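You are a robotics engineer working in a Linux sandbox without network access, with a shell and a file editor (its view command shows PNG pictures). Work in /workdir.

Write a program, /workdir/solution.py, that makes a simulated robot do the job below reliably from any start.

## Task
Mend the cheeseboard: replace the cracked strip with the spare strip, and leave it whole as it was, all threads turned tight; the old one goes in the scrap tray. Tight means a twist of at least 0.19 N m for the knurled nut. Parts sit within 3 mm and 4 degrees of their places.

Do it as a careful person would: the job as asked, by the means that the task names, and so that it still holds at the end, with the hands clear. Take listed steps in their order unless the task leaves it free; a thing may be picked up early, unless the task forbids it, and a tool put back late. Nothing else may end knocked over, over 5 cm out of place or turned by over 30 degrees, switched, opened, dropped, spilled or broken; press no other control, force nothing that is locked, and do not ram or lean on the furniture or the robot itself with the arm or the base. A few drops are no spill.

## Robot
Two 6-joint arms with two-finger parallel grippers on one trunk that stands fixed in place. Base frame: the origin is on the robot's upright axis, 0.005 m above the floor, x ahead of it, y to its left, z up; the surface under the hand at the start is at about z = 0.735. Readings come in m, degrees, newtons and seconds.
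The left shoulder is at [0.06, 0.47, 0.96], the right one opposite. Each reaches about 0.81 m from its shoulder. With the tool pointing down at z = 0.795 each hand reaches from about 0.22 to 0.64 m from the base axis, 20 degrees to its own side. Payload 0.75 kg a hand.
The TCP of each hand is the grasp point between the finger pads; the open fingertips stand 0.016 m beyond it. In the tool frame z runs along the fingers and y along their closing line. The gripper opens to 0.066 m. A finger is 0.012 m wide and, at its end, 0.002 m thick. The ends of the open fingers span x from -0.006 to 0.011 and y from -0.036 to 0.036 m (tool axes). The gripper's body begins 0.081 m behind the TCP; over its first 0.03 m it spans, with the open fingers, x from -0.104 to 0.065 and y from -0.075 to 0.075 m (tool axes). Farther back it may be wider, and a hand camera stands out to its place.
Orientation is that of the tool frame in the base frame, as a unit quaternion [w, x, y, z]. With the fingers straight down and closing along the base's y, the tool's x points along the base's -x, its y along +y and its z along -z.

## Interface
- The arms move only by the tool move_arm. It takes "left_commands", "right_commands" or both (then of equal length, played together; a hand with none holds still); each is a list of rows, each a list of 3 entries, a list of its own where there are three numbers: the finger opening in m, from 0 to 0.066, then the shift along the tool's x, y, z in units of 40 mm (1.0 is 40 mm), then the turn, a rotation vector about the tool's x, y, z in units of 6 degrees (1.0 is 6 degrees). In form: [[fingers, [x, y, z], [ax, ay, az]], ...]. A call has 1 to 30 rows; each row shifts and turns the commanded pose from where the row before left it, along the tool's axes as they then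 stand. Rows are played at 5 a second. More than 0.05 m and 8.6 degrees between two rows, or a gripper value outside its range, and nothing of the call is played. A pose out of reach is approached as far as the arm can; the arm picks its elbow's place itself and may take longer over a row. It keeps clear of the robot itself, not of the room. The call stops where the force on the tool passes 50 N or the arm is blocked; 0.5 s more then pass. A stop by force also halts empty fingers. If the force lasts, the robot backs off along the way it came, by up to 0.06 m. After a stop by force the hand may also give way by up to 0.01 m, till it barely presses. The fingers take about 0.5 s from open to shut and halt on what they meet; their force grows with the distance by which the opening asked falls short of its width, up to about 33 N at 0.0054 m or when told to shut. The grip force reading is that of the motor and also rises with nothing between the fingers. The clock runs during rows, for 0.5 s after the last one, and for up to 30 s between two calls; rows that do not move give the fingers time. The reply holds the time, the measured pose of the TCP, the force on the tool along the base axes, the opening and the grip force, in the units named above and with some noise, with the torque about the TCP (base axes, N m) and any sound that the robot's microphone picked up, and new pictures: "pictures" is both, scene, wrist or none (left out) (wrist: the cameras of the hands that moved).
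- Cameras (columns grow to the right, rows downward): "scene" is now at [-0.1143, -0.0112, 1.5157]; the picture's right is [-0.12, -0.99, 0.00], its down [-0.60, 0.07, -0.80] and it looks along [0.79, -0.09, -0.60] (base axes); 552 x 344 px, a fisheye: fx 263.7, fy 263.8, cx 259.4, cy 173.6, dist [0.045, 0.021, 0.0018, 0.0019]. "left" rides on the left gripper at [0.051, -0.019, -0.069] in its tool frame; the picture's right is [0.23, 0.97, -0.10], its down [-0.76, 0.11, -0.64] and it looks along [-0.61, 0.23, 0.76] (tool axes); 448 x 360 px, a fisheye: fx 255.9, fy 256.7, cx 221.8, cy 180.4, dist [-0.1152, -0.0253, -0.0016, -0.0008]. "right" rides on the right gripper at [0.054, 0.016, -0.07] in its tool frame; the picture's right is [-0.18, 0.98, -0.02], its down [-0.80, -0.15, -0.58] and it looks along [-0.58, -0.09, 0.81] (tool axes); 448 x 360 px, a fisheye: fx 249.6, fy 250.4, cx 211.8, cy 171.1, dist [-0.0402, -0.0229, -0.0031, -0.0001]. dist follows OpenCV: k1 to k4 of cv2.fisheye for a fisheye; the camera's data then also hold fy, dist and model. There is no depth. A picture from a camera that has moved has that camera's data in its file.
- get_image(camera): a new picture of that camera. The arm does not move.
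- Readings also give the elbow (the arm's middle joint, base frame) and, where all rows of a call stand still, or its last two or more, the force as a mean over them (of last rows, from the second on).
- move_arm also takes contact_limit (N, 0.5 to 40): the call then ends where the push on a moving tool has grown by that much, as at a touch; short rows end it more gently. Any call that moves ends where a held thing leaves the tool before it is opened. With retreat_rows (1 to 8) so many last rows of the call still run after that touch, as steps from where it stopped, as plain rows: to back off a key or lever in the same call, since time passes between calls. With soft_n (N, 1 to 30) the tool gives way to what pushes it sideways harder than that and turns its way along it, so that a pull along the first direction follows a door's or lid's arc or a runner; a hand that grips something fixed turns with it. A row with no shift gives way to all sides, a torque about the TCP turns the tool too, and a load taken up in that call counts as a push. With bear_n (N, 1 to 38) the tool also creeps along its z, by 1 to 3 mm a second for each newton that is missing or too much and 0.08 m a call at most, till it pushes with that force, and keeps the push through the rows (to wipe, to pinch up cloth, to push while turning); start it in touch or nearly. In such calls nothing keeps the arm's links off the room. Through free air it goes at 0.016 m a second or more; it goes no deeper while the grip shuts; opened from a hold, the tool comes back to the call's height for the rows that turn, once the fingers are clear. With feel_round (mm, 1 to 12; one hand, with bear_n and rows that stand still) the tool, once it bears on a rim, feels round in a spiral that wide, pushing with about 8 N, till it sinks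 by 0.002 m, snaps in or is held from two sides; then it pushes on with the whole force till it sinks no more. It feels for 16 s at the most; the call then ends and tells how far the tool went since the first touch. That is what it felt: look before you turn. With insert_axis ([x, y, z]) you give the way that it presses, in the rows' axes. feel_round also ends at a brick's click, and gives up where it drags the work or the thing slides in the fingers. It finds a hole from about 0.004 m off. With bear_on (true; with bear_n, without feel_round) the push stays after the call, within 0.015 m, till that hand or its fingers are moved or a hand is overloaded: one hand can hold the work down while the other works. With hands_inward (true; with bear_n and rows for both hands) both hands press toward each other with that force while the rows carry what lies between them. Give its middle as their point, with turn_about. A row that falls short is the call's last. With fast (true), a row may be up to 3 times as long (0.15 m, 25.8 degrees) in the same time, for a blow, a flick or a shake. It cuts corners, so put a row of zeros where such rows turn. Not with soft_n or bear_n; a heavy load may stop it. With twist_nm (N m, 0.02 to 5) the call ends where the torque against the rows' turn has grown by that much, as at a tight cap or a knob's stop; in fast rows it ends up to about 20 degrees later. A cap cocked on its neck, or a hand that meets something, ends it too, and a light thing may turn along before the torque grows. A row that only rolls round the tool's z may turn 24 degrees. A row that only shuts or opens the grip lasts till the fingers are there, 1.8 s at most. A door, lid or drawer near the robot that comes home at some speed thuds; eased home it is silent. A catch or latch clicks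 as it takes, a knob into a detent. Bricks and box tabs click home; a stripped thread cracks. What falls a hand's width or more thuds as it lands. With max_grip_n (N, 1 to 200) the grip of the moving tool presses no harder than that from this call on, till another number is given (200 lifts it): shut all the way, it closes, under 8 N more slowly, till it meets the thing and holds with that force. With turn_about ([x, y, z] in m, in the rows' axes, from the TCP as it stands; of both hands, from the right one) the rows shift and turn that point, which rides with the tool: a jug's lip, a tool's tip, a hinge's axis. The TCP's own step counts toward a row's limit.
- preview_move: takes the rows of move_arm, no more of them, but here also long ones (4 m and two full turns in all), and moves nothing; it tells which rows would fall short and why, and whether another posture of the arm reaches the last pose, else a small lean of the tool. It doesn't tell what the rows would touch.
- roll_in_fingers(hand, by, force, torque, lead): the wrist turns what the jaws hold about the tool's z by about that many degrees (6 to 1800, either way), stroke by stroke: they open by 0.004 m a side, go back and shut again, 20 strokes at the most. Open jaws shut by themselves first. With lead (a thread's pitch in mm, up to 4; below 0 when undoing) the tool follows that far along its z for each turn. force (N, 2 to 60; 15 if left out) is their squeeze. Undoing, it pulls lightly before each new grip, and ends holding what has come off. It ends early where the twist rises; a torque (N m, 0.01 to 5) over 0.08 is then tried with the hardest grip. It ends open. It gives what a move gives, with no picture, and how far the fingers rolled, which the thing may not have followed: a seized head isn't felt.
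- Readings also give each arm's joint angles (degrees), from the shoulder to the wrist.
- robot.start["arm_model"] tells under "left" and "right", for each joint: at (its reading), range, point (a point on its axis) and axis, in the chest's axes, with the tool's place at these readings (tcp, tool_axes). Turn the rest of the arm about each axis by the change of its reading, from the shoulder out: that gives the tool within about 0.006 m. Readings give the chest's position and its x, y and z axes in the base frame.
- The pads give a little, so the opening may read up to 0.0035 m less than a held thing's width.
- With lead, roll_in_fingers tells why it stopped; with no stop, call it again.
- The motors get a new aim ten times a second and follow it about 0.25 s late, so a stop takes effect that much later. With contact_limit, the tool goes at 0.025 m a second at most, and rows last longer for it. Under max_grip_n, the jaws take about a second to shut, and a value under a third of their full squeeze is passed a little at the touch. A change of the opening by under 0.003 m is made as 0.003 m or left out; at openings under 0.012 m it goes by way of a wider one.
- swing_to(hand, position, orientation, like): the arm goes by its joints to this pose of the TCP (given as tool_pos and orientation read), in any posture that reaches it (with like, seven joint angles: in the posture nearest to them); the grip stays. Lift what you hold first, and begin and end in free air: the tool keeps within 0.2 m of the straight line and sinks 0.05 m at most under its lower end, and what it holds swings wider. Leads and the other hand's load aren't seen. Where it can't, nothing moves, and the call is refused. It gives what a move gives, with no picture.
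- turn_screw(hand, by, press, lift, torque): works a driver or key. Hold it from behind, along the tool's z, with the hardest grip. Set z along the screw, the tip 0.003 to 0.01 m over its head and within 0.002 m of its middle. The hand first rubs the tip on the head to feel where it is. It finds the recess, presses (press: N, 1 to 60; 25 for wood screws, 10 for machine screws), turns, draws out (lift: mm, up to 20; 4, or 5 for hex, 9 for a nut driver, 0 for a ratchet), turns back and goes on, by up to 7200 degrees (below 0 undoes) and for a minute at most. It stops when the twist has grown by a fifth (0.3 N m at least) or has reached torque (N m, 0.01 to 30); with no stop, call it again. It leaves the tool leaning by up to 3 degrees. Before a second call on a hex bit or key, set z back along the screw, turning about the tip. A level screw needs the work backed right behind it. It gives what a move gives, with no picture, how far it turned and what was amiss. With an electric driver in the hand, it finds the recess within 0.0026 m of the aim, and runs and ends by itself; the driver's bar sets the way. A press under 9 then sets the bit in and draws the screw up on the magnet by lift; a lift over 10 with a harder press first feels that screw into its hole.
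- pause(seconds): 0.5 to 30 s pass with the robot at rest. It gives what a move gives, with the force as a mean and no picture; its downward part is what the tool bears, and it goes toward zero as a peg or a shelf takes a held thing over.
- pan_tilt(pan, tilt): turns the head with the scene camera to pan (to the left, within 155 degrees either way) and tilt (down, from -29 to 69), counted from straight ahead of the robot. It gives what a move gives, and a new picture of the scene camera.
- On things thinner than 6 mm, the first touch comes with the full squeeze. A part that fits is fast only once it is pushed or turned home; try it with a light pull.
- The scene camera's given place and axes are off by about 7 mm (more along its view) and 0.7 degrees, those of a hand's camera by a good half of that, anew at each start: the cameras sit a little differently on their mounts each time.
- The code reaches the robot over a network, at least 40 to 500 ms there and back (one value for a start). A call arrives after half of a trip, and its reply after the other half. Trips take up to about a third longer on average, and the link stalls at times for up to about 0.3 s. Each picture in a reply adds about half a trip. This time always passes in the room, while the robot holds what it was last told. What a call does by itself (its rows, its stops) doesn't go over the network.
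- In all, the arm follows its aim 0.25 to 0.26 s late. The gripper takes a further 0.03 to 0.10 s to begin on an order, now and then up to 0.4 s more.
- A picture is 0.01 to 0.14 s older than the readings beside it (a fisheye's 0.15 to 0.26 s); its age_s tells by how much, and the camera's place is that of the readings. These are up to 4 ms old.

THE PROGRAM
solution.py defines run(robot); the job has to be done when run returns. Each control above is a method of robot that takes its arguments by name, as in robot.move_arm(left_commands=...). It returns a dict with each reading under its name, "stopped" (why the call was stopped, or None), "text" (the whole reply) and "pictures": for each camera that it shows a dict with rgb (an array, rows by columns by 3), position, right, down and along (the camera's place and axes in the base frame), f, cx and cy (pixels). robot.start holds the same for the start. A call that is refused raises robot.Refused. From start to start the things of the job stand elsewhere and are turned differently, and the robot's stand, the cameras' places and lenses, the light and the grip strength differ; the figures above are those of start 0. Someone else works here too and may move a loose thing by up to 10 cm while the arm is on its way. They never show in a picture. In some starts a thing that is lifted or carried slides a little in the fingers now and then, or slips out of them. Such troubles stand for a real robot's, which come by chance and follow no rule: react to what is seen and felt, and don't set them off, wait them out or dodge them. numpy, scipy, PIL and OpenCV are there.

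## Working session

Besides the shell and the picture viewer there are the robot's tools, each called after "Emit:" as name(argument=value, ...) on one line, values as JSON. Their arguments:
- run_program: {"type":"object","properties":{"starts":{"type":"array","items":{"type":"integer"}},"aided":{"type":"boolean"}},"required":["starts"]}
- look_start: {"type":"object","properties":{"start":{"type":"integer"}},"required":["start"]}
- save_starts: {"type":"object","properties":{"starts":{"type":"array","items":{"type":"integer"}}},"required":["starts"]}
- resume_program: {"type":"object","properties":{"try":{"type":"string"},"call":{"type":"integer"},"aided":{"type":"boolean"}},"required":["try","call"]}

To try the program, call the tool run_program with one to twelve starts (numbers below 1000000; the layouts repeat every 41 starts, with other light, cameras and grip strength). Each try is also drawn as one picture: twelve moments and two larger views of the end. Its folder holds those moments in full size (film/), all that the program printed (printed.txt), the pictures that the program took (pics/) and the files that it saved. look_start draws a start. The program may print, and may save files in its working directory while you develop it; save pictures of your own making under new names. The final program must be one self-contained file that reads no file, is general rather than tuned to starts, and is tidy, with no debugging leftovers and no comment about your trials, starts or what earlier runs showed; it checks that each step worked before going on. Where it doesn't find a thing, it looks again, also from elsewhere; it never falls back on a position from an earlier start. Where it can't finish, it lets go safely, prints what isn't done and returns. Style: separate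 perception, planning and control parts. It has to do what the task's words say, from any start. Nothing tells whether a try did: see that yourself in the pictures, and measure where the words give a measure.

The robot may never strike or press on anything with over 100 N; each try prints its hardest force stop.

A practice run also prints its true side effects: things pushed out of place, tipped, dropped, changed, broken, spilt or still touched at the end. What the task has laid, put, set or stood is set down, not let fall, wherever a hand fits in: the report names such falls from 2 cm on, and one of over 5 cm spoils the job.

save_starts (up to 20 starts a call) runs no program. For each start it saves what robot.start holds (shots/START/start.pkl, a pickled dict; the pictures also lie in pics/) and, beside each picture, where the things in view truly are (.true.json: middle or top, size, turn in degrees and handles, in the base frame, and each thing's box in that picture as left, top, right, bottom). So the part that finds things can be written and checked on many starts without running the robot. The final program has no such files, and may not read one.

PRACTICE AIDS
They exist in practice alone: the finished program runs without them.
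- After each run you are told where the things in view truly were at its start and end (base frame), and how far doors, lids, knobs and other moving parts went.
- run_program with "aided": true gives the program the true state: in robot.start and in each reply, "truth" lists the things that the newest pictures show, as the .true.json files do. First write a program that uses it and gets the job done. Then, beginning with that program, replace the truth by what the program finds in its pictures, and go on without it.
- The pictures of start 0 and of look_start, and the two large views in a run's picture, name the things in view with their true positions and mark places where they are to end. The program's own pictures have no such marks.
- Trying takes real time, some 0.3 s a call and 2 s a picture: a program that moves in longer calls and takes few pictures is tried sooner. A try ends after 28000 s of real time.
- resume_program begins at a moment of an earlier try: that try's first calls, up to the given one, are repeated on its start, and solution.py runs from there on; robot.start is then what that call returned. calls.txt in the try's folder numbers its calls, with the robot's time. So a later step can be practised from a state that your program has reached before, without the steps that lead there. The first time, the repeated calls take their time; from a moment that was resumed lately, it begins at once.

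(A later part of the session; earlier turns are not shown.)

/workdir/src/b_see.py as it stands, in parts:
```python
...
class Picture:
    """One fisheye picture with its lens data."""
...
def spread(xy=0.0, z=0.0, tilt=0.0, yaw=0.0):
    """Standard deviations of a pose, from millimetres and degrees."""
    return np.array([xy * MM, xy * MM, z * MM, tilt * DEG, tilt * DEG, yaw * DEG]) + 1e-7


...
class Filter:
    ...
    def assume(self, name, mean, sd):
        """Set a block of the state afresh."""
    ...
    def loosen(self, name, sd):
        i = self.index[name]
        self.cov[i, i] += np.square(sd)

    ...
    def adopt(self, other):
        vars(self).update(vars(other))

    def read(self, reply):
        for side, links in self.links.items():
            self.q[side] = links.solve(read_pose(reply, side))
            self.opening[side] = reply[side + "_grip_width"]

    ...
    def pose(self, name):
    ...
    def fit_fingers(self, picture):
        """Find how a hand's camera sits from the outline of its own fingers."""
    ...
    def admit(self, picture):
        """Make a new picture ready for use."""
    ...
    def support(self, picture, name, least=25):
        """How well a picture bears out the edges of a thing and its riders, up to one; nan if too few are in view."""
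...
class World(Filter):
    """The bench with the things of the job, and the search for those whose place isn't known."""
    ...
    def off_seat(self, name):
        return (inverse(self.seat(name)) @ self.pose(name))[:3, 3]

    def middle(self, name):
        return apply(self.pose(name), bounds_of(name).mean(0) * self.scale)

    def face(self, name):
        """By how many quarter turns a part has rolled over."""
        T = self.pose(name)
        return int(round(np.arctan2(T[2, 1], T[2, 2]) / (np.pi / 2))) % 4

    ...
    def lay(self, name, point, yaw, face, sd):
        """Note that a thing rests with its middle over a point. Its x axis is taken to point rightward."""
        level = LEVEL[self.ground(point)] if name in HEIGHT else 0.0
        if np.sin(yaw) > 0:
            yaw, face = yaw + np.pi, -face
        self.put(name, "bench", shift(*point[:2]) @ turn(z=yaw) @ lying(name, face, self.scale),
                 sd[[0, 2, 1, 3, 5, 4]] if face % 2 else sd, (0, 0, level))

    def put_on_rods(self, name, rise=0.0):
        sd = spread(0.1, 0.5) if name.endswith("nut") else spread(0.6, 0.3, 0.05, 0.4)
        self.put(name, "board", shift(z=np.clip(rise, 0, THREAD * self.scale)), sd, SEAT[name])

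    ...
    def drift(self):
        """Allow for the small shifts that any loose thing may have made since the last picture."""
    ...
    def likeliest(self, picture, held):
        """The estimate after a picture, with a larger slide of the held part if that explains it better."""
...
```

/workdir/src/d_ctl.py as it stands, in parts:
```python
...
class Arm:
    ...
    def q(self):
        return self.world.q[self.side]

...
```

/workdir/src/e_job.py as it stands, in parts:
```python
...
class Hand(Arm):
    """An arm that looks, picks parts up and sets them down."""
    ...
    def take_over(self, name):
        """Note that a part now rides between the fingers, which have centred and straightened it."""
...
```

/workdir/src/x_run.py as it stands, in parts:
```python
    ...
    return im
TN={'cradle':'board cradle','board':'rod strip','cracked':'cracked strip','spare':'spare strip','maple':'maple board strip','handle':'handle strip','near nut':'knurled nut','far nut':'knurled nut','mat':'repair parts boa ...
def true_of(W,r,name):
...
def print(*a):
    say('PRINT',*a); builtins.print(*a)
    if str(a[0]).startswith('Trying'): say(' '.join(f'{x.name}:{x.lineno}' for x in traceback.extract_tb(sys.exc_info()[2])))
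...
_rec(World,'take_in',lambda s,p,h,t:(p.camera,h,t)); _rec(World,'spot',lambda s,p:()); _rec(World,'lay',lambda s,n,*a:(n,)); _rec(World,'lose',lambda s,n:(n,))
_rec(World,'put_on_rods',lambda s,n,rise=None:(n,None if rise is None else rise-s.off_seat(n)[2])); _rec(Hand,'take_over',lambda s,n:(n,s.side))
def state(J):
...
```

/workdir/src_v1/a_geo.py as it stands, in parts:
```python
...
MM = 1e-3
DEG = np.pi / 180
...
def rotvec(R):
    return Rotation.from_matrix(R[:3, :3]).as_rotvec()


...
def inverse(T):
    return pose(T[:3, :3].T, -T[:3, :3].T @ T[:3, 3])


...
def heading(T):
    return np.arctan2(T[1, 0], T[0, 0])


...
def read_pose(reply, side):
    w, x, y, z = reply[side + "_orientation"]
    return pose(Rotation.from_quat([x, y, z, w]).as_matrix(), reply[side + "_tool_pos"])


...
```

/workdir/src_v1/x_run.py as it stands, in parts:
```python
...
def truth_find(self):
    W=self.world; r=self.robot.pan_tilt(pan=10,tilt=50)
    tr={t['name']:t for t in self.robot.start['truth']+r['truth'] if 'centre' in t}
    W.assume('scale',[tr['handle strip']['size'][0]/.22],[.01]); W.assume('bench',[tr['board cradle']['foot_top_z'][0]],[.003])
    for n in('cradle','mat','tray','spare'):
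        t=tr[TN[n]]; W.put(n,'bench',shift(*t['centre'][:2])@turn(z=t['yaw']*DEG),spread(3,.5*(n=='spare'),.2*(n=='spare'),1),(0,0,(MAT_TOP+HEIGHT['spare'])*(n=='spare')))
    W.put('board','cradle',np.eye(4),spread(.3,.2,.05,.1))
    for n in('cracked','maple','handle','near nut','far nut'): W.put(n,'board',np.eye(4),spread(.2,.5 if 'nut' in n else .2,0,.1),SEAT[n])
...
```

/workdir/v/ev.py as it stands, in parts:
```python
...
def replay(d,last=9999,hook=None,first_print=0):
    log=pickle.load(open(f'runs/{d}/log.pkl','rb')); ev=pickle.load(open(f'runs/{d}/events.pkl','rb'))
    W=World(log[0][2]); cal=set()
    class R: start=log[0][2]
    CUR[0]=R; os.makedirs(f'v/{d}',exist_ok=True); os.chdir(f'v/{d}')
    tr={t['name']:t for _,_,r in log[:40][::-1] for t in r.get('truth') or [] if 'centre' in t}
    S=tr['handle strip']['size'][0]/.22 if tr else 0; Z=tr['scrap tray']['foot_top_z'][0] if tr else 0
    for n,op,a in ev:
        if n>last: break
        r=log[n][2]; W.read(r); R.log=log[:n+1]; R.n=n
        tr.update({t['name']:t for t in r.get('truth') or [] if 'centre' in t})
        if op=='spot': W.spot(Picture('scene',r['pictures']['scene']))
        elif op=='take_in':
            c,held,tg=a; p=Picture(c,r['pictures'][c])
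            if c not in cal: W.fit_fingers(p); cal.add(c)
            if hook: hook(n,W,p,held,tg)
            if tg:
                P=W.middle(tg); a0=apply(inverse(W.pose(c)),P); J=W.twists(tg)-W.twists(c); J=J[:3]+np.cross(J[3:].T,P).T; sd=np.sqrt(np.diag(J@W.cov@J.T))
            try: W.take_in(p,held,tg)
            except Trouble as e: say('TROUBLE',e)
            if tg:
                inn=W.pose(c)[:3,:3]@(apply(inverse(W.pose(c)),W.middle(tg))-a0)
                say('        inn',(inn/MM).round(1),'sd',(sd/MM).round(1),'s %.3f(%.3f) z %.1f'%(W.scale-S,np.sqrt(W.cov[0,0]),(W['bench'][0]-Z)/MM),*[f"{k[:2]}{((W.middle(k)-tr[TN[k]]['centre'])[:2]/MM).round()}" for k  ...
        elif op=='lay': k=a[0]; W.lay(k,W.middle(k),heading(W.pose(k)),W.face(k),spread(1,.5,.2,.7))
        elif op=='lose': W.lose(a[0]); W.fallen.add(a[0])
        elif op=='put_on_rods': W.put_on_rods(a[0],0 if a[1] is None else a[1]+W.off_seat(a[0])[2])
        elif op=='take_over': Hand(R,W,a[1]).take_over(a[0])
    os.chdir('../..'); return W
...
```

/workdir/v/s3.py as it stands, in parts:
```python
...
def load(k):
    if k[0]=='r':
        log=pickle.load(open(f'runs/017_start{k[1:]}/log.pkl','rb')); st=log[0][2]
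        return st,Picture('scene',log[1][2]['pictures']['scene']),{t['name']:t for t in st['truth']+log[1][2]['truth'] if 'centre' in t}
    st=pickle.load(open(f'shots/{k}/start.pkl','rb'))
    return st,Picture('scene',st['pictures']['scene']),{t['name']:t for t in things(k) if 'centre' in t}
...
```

```bash
cd /workdir && cat > v/cal.py <<'E'
"""true camera poses from pictures with the things anchored at truth -> v/cal_RUN.pkl"""
import sys,os; sys.path.insert(0,'src'); sys.path.insert(0,'.')
import x_run
from x_run import *
import builtins
d=sys.argv[1]; last=int(sys.argv[2])
log=pickle.load(open(f'runs/{d}/log.pkl','rb')); ev=pickle.load(open(f'runs/{d}/events.pkl','rb'))
World.WOBBLE=spread(2,2,.4,.4)
W=World(log[0][2]); cal=set()
class R: start=log[0][2]
tr={t['name']:t for _,_,r in log[:40][::-1] for t in r.get('truth') or [] if 'centre' in t}
W.assume('scale',[(tr['handle strip']['size'][0]+tr['scrap tray']['size'][0]+tr['repair parts board']['size'][0]+tr['board cradle']['size'][0])/1.03],[.0005]); W.assume('bench',[tr['scrap tray']['foot_top_z'][0]],[.0003])
for n in W.LOOSE: t=tr[TN[n]]; W.lay(n,np.array(t['centre']),t['yaw']*DEG,0,spread(.4,0,0,.3))
for s in 'left','right': W.loosen(s+' zero',np.full(6,1.5*DEG))
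out=[]
for n,op,a in ev:
    if n>last: break
    r=log[n][2]; W.read(r)
    if op=='take_in':
        c,held,tg=a; p=Picture(c,r['pictures'][c])
        if c not in cal: W.fit_fingers(p); cal.add(c)
        W.admit(p); W.drift(); W.adopt(W.likeliest(p,held))
        out.append((n,c,W.q[c],W.pose(c)))
        if n<30 or c=='right' or n%5==0: builtins.print(n,c[0],' '.join(f'{k[:2]}:{W.support(p,k):.2f}' for k in W.LOOSE),(W[c+' zero']/DEG).round(1),(W[c+' wobble']/[MM,MM,MM,DEG,DEG,DEG]).round(1),'tcp err',((W.pose(c)-read_pose(r,c))[:3,3]/MM).round(1),(rotvec(inverse(read_pose(r,c))@W.pose(c))/DEG).round(1))
    elif op=='lay': k=a[0]; W.lay(k,W.middle(k),heading(W.pose(k)),W.face(k),spread(1,.5,.2,.7))
    elif op=='put_on_rods': W.put_on_rods(a[0],0 if a[1] is None else a[1]+W.off_seat(a[0])[2])
    elif op=='take_over': Hand(R,W,a[1]).take_over(a[0])
for c in 'left','right': builtins.print(c,'sag',W[c+' sag']/DEG,'lens',W[c+' lens']/[MM,MM,MM,DEG,DEG,DEG])
pickle.dump(out,open(f'v/cal_{d}.pkl','wb'))
E
export OMP_NUM_THREADS=1; python3 v/cal.py 022_start5 281 > v/c5.txt & python3 v/cal.py 022_start76 230 > v/c76.txt; wait; cat v/c5.txt v/c76.txt
```

```text
5 r tr:0.94 cr:0.69 ma:nan sp:nan [ 0.1 -0.1 -0.5 -1.3  0.7 -1. ] [ 0.1  0.2 -0.2  0.  -0.1 -0. ] tcp err [ 1.  -5.1  1.3] [-0.2 -1.3 -1.6]
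8 l tr:nan cr:0.64 ma:0.58 sp:0.54 [ 1.9 -0.  -0.4 -4.3  1.5 -1. ] [-0.  -0.5 -0.4 -0.2  0.1 -0. ] tcp err [0.6 5.  6.9] [-2.6  3.3 -3.3]
10 l tr:nan cr:0.56 ma:0.58 sp:0.61 [ 1.7  0.  -0.4 -4.1  1.3 -1.1] [-0.  -0.7  0.3 -0.1 -0.1  0. ] tcp err [ 0.9 -1.4  6.5] [ 0.4  4.1 -2.9]
12 l tr:nan cr:0.46 ma:0.58 sp:0.60 [ 1.8  0.  -0.4 -4.2  1.3 -1.1] [ 0.1 -0.3  0.1 -0.  -0.   0. ] tcp err [-0.6  1.7  6.9] [ 0.2  4.2 -2.4]
15 r tr:0.81 cr:0.80 ma:nan sp:nan [ 0.5  0.3 -1.1 -1.7  1.  -0.8] [ 0.3  0.3  0.8 -0.1 -0.1 -0.1] tcp err [ 1.1 -1.8 -2.4] [-0.9 -1.6 -1.6]
18 l tr:nan cr:0.68 ma:0.59 sp:0.58 [ 1.9  0.1 -0.5 -4.3  1.4 -1. ] [-0.1 -0.5 -0.2 -0.2  0.1 -0. ] tcp err [1.8 3.8 6. ] [-2.2  3.3 -4.1]
20 l tr:nan cr:0.70 ma:0.60 sp:0.59 [ 1.8  0.  -0.4 -4.3  1.4 -1. ] [ 0.1 -0.1 -0.1 -0.2  0.1 -0.1] tcp err [1.2 3.8 6.1] [-2.2  3.3 -4. ]
22 l tr:nan cr:0.74 ma:0.49 sp:nan [ 1.8 -0.1 -0.3 -4.3  1.3 -1. ] [-0.2 -0.3 -0.4 -0.3  0.2 -0. ] tcp err [0.8 5.4 2.5] [-2.9  0.8 -5.4]
25 l tr:nan cr:0.71 ma:0.63 sp:0.63 [ 1.8 -0.1 -0.3 -4.2  1.2 -1.1] [ 0.   0.1 -0.3 -0.   0.1  0. ] tcp err [-4.6  2.5  2.6] [-3.8 -1.8 -3.4]
29 l tr:nan cr:0.71 ma:0.66 sp:0.73 [ 1.8 -0.1 -0.3 -4.2  1.2 -1.1] [ 0.3  0.2 -0.5 -0.1  0.   0.1] tcp err [-4.   2.3  3.1] [-3.8 -1.8 -3.7]
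35 l tr:nan cr:0.71 ma:0.65 sp:0.69 [ 1.8 -0.1 -0.3 -4.2  1.2 -1.1] [ 0.3  0.2 -0.3 -0.1  0.   0.1] tcp err [-4.2  2.2  2.7] [-3.7 -1.9 -3.7]
40 l tr:nan cr:0.72 ma:0.65 sp:0.73 [ 1.7 -0.1 -0.3 -4.2  1.2 -1.1] [ 0.4  0.1 -0.3 -0.   0.1  0. ] tcp err [-4.   2.3  2.7] [-3.8 -1.8 -3.7]
45 l tr:nan cr:0.71 ma:0.66 sp:0.69 [ 1.7 -0.1 -0.3 -4.2  1.2 -1.1] [ 0.4  0.3 -0.4 -0.1  0.1  0.1] tcp err [-4.1  2.1  2.9] [-3.8 -1.8 -3.7]
50 l tr:nan cr:0.71 ma:0.66 sp:0.73 [ 1.7 -0.1 -0.3 -4.2  1.2 -1.1] [ 0.3  0.2 -0.5 -0.   0.1  0. ] tcp err [-4.2  2.2  3. ] [-3.7 -1.8 -3.7]
55 l tr:nan cr:0.71 ma:0.64 sp:0.74 [ 1.7 -0.1 -0.3 -4.2  1.2 -1.1] [ 0.3  0.2 -0.5  0.   0.1  0.1] tcp err [-4.1  2.2  3. ] [-3.7 -1.8 -3.7]
60 l tr:nan cr:0.71 ma:0.66 sp:0.74 [ 1.7 -0.1 -0.3 -4.2  1.2 -1.1] [ 0.4  0.3 -0.4 -0.   0.   0.1] tcp err [-4.1  2.1  2.8] [-3.7 -1.8 -3.6]
115 l tr:0.81 cr:0.61 ma:nan sp:nan [ 1.8  0.2 -0.6 -4.3  1.4 -1. ] [ 0.9 -0.  -1.4  0.1 -0.3 -0.1] tcp err [0.1 3.4 7. ] [ 1.7 -4.2 -2.6]
180 l tr:nan cr:nan ma:nan sp:0.74 [ 1.9  0.3 -0.6 -4.4  1.4 -1. ] [ 0.  -0.3  1.3  0.  -0.1 -0.1] tcp err [-0.   4.8 -0.5] [ 1.4  1.5 -6.8]
210 l tr:nan cr:nan ma:nan sp:0.59 [ 1.9  0.4 -0.6 -4.4  1.6 -0.9] [-0.4  0.5 -0.5 -0.2  0.2  0. ] tcp err [2.6 0.9 3.7] [ 0.1  3.3 -5.9]
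220 l tr:nan cr:0.51 ma:0.56 sp:nan [ 1.9  0.4 -0.6 -4.4  1.6 -0.9] [-0.4  0.8 -0.1  0.1  0.1 -0. ] tcp err [-1.1  5.4  4.4] [-2.9  2.9 -3.5]
240 r tr:nan cr:0.59 ma:nan sp:nan [ 0.6  0.2 -0.9 -1.8  0.9 -0.7] [-0.2 -0.6  0.  -0.1 -0.2  0. ] tcp err [-2.5  0.6 -1.3] [-0.4 -1.  -2.7]
242 r tr:nan cr:0.66 ma:nan sp:nan [ 0.6  0.2 -0.9 -1.7  0.9 -0.7] [-0.6 -0.4  0.3 -0.1 -0.2  0.1] tcp err [-2.7  0.5 -2.6] [-0.2 -1.1 -2.7]
244 r tr:nan cr:0.60 ma:nan sp:nan [ 0.6  0.2 -0.9 -1.7  0.9 -0.7] [-0.6 -0.4  0.3 -0.1 -0.2  0.1] tcp err [-3.3  0.6 -3. ] [ 0.  -1.  -2.8]
247 r tr:nan cr:0.52 ma:nan sp:nan [ 0.6  0.2 -0.9 -1.7  0.9 -0.7] [-0.9 -0.4  0.5 -0.  -0.2  0.1] tcp err [-3.   0.2 -3.2] [-0.  -1.1 -2.7]
249 r tr:nan cr:nan ma:nan sp:nan [ 0.6  0.1 -0.7 -1.7  0.9 -0.8] [-0.4 -0.9 -0.   0.  -0.1 -0.1] tcp err [-2.3  1.  -1.3] [ 0.5 -0.9 -3. ]
251 r tr:nan cr:nan ma:nan sp:nan [ 0.6  0.1 -0.7 -1.7  0.9 -0.8] [-0.6 -0.8  0.2  0.  -0.  -0.1] tcp err [-2.1  0.8 -1.5] [ 0.6 -0.8 -3. ]
253 r tr:nan cr:nan ma:nan sp:nan [ 0.6  0.1 -0.6 -1.8  0.9 -0.8] [-0.5 -0.8  0.5  0.  -0.  -0.1] tcp err [-1.6  0.6 -1.6] [ 0.8 -0.8 -3. ]
255 r tr:nan cr:nan ma:nan sp:nan [ 0.6  0.1 -0.6 -1.8  0.8 -0.8] [-1.1 -0.6  0.2  0.  -0.  -0.1] tcp err [-1.5 -0.9 -1.4] [ 0.9 -0.8 -3. ]
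258 r tr:nan cr:nan ma:nan sp:nan [ 0.6  0.1 -0.6 -1.7  0.8 -0.8] [-0.3 -0.5  0.1  0.   0.  -0.1] tcp err [-1.3 -0.8 -0.9] [ 1.  -0.7 -2.9]
261 r tr:nan cr:nan ma:nan sp:nan [ 0.6  0.1 -0.5 -1.7  0.8 -0.9] [-0.1 -0.1  0.   0.  -0.  -0.1] tcp err [-0.4 -4.6  0.3] [ 0.8 -1.6 -1.8]
263 r tr:0.62 cr:nan ma:nan sp:nan [ 0.5  0.1 -0.5 -1.7  0.8 -0.9] [ 0.7  0.   0.1 -0.   0.1 -0.1] tcp err [ 3.6 -2.7  3.1] [ 1.4 -0.5 -2.2]
265 r tr:0.90 cr:nan ma:nan sp:nan [ 0.6  0.  -0.5 -1.8  0.7 -0.8] [-0.3  0.3 -0.2  0.2  0.1 -0.1] tcp err [2.9 2.2 1.1] [ 1.8  1.2 -1.5]
269 r tr:0.95 cr:nan ma:nan sp:nan [ 0.6  0.  -0.5 -1.8  0.7 -0.9] [-0.   0.4 -0.1 -0.  -0.  -0.1] tcp err [ 1.  -3.2 -0.6] [-0.  -1.7 -2. ]
271 r tr:0.78 cr:0.64 ma:nan sp:nan [ 0.6  0.1 -0.6 -1.8  0.8 -0.9] [0.6 1.1 0.1 0.2 0.1 0.1] tcp err [4.2 0.3 2. ] [ 1.4 -1.2 -2. ]
273 r tr:nan cr:nan ma:nan sp:nan [ 0.6  0.1 -0.6 -1.8  0.7 -0.8] [-0.5  0.1 -0.5  0.1  0.  -0.1] tcp err [2.7 2.5 1. ] [ 1.8  1.2 -1.4]
281 r tr:0.93 cr:0.76 ma:nan sp:nan [ 0.6  0.1 -0.5 -1.8  0.7 -0.8] [-1.2  0.2 -0.8  0.   0.1 -0.1] tcp err [2.3 3.2 0.9] [ 1.7  1.2 -1.3]
left sag [ 0.   -0.04 -0.01  0.03 -0.    0.  ] lens [-2.15 -0.47  0.15  0.34  0.17 -0.2 ]
right sag [-0.    0.03 -0.06  0.06  0.03 -0.  ] lens [-3.87  2.03 -3.13 -0.13  0.07 -0.06]
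5 r tr:0.90 cr:0.66 ma:nan sp:nan [ 0.7 -0.7 -0.2 -0.6 -1.   1.4] [ 0.2 -0.3  0.1 -0.1 -0.   0. ] tcp err [0.  1.9 6. ] [-1.7  0.3  0.4]
8 l tr:nan cr:0.66 ma:0.40 sp:0.67 [ 0.9 -0.2  0.2 -2.2 -0.2 -1.4] [-0.2  0.  -0.  -0.   0.1 -0. ] tcp err [0.  1.3 2.1] [-0.7  2.  -2.9]
10 l tr:nan cr:0.71 ma:0.61 sp:0.74 [ 1.2 -0.7  0.4 -2.7 -0.1 -1. ] [ 0.7  1.6 -1.2  0.4  0.   0. ] tcp err [-1.6 -1.2  4.5] [ 1.6  2.6 -2.2]
12 l tr:nan cr:0.71 ma:0.61 sp:0.68 [ 1.2 -0.6  0.3 -2.7 -0.  -1. ] [ 0.7  1.1 -1.6  0.3  0.1  0. ] tcp err [-0.9 -0.3  5.3] [ 1.6  2.7 -2.2]
15 r tr:0.88 cr:0.73 ma:nan sp:nan [ 0.8 -0.4 -0.6 -0.6 -0.9  1.4] [-0.1 -0.3  1.2 -0.   0.1 -0.1] tcp err [-3.9  4.9  3.1] [-1.1  1.1  0.3]
18 l tr:nan cr:0.74 ma:0.50 sp:0.65 [ 1.2 -0.6  0.3 -2.7 -0.  -0.9] [-0.2  0.3  0.6  0.   0.   0. ] tcp err [0.5 2.9 2. ] [-0.8  2.  -3.3]
20 l tr:nan cr:0.77 ma:0.46 sp:nan [ 1.2 -0.6  0.4 -2.7 -0.1 -0.9] [-0.4  0.4  0.2 -0.   0.1  0.1] tcp err [-1.3  4.1 -0.5] [-1.5  0.4 -3.6]
23 l tr:nan cr:0.73 ma:0.64 sp:0.74 [ 1.1 -0.6  0.4 -2.6 -0.2 -1. ] [ 0.1  0.3 -0.1  0.   0.1  0.1] tcp err [-4.4  0.9  0.6] [-2.4 -0.4 -2.6]
27 l tr:nan cr:0.75 ma:0.70 sp:0.74 [ 1.1 -0.6  0.4 -2.6 -0.2 -1. ] [ 0.2  0.1  0.  -0.   0.1  0.1] tcp err [-4.   1.   0.6] [-2.4 -0.3 -2.7]
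130 l tr:nan cr:0.72 ma:0.59 sp:0.61 [ 0.9 -0.7  0.7 -2.4 -0.4 -1.3] [-0.5  1.   0.5  0.2  0.3 -0.1] tcp err [-3.9  1.8  0.8] [-2.1 -0.1 -2.3]
170 l tr:nan cr:0.70 ma:nan sp:0.54 [ 0.9 -0.6  0.6 -2.4 -0.3 -1.3] [-0.3 -0.2  0.1  0.  -0.2 -0.1] tcp err [-0.3  3.2  1.5] [-1.   1.3 -3.7]
175 l tr:nan cr:0.78 ma:nan sp:nan [ 0.9 -0.6  0.5 -2.4 -0.3 -1.2] [-0.6 -0.2  0.5 -0.1 -0.3 -0.1] tcp err [-1.6  2.8  0.8] [-1.5  1.4 -3. ]
195 l tr:nan cr:nan ma:nan sp:nan [ 0.9 -0.5  0.5 -2.4 -0.2 -1.2] [ 0.4 -0.  -0.7  0.1  0.1  0. ] tcp err [1.4 2.4 3.1] [-1.9  1.  -2.9]
205 r tr:nan cr:nan ma:nan sp:nan [ 0.9 -0.7 -0.2 -0.6 -1.   1.5] [ 0.5 -2.2 -0.6  0.1  0.1  0.2] tcp err [-2.   3.8  4.5] [-1.   0.7  0.1]
207 r tr:nan cr:nan ma:nan sp:nan [ 0.9 -0.7  0.1 -0.5 -1.1  1.5] [-0.7 -1.6  0.5 -0.   0.1  0.2] tcp err [-1.2  2.2  1.9] [-1.1  0.5  0.2]
211 r tr:nan cr:nan ma:nan sp:nan [ 0.9 -0.8  0.1 -0.5 -1.2  1.5] [-0.7 -1.8  0.9 -0.2  0.1  0.2] tcp err [-1.6  1.3  0.9] [-1.3  0.2  0.2]
214 r tr:nan cr:nan ma:nan sp:nan [ 0.9 -0.8  0.2 -0.5 -1.2  1.4] [-0.6 -1.6  0.7 -0.1  0.1  0.2] tcp err [-1.3  1.7  1.5] [-1.3  0.3  0.1]
216 r tr:nan cr:nan ma:nan sp:nan [ 0.9 -0.8  0.2 -0.7 -1.3  1.5] [-1.6 -1.6  1.   0.  -0.2  0.1] tcp err [0.8 1.7 0.2] [-1.2 -0.9  0.1]
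218 r tr:nan cr:nan ma:nan sp:nan [ 0.9 -0.8  0.2 -0.7 -1.3  1.4] [-1.3 -1.7  0.5  0.1 -0.1  0. ] tcp err [0.6 0.6 0.6] [-1.2 -0.7 -0. ]
220 r tr:nan cr:nan ma:nan sp:nan [ 0.9 -0.9  0.3 -0.6 -1.3  1.3] [ 1.4 -0.2  0.8  0.   0.  -0.1] tcp err [2.7 4.6 0.3] [ 0.9 -1.7  0.3]
223 r tr:nan cr:nan ma:nan sp:nan [ 0.9 -1.   0.3 -0.7 -1.3  1.4] [-0.3  0.4 -0.5 -0.1 -0.1  0. ] tcp err [2.2 0.6 2.7] [-1.8 -0.7  0.2]
225 r tr:nan cr:nan ma:nan sp:nan [ 0.8 -0.9  0.3 -0.6 -1.2  1.3] [ 0.1  0.1  1.8 -0.1  0.1  0. ] tcp err [ 2.9  5.3 -1.5] [ 0.6 -1.5  0.4]
228 r tr:nan cr:nan ma:nan sp:nan [ 0.8 -0.9  0.4 -0.6 -1.2  1.3] [-0.3  0.5 -0.1 -0.1 -0.1 -0. ] tcp err [2.3 1.  2.6] [-1.8 -0.3  0.1]
230 r tr:nan cr:nan ma:nan sp:nan [ 0.8 -0.8  0.3 -0.6 -1.2  1.3] [-0.2  0.1  1.6 -0.1  0.1  0. ] tcp err [ 3.3  5.3 -1.7] [ 0.6 -1.5  0.4]
left sag [ 0.   -0.   -0.01 -0.06  0.04 -0.  ] lens [-1.33  0.86 -2.79 -0.02  0.05  0.06]
right sag [ 0.    0.06 -0.1   0.11 -0.18  0.  ] lens [-3.3  -1.89 11.83 -0.2   0.03  0.41]
```

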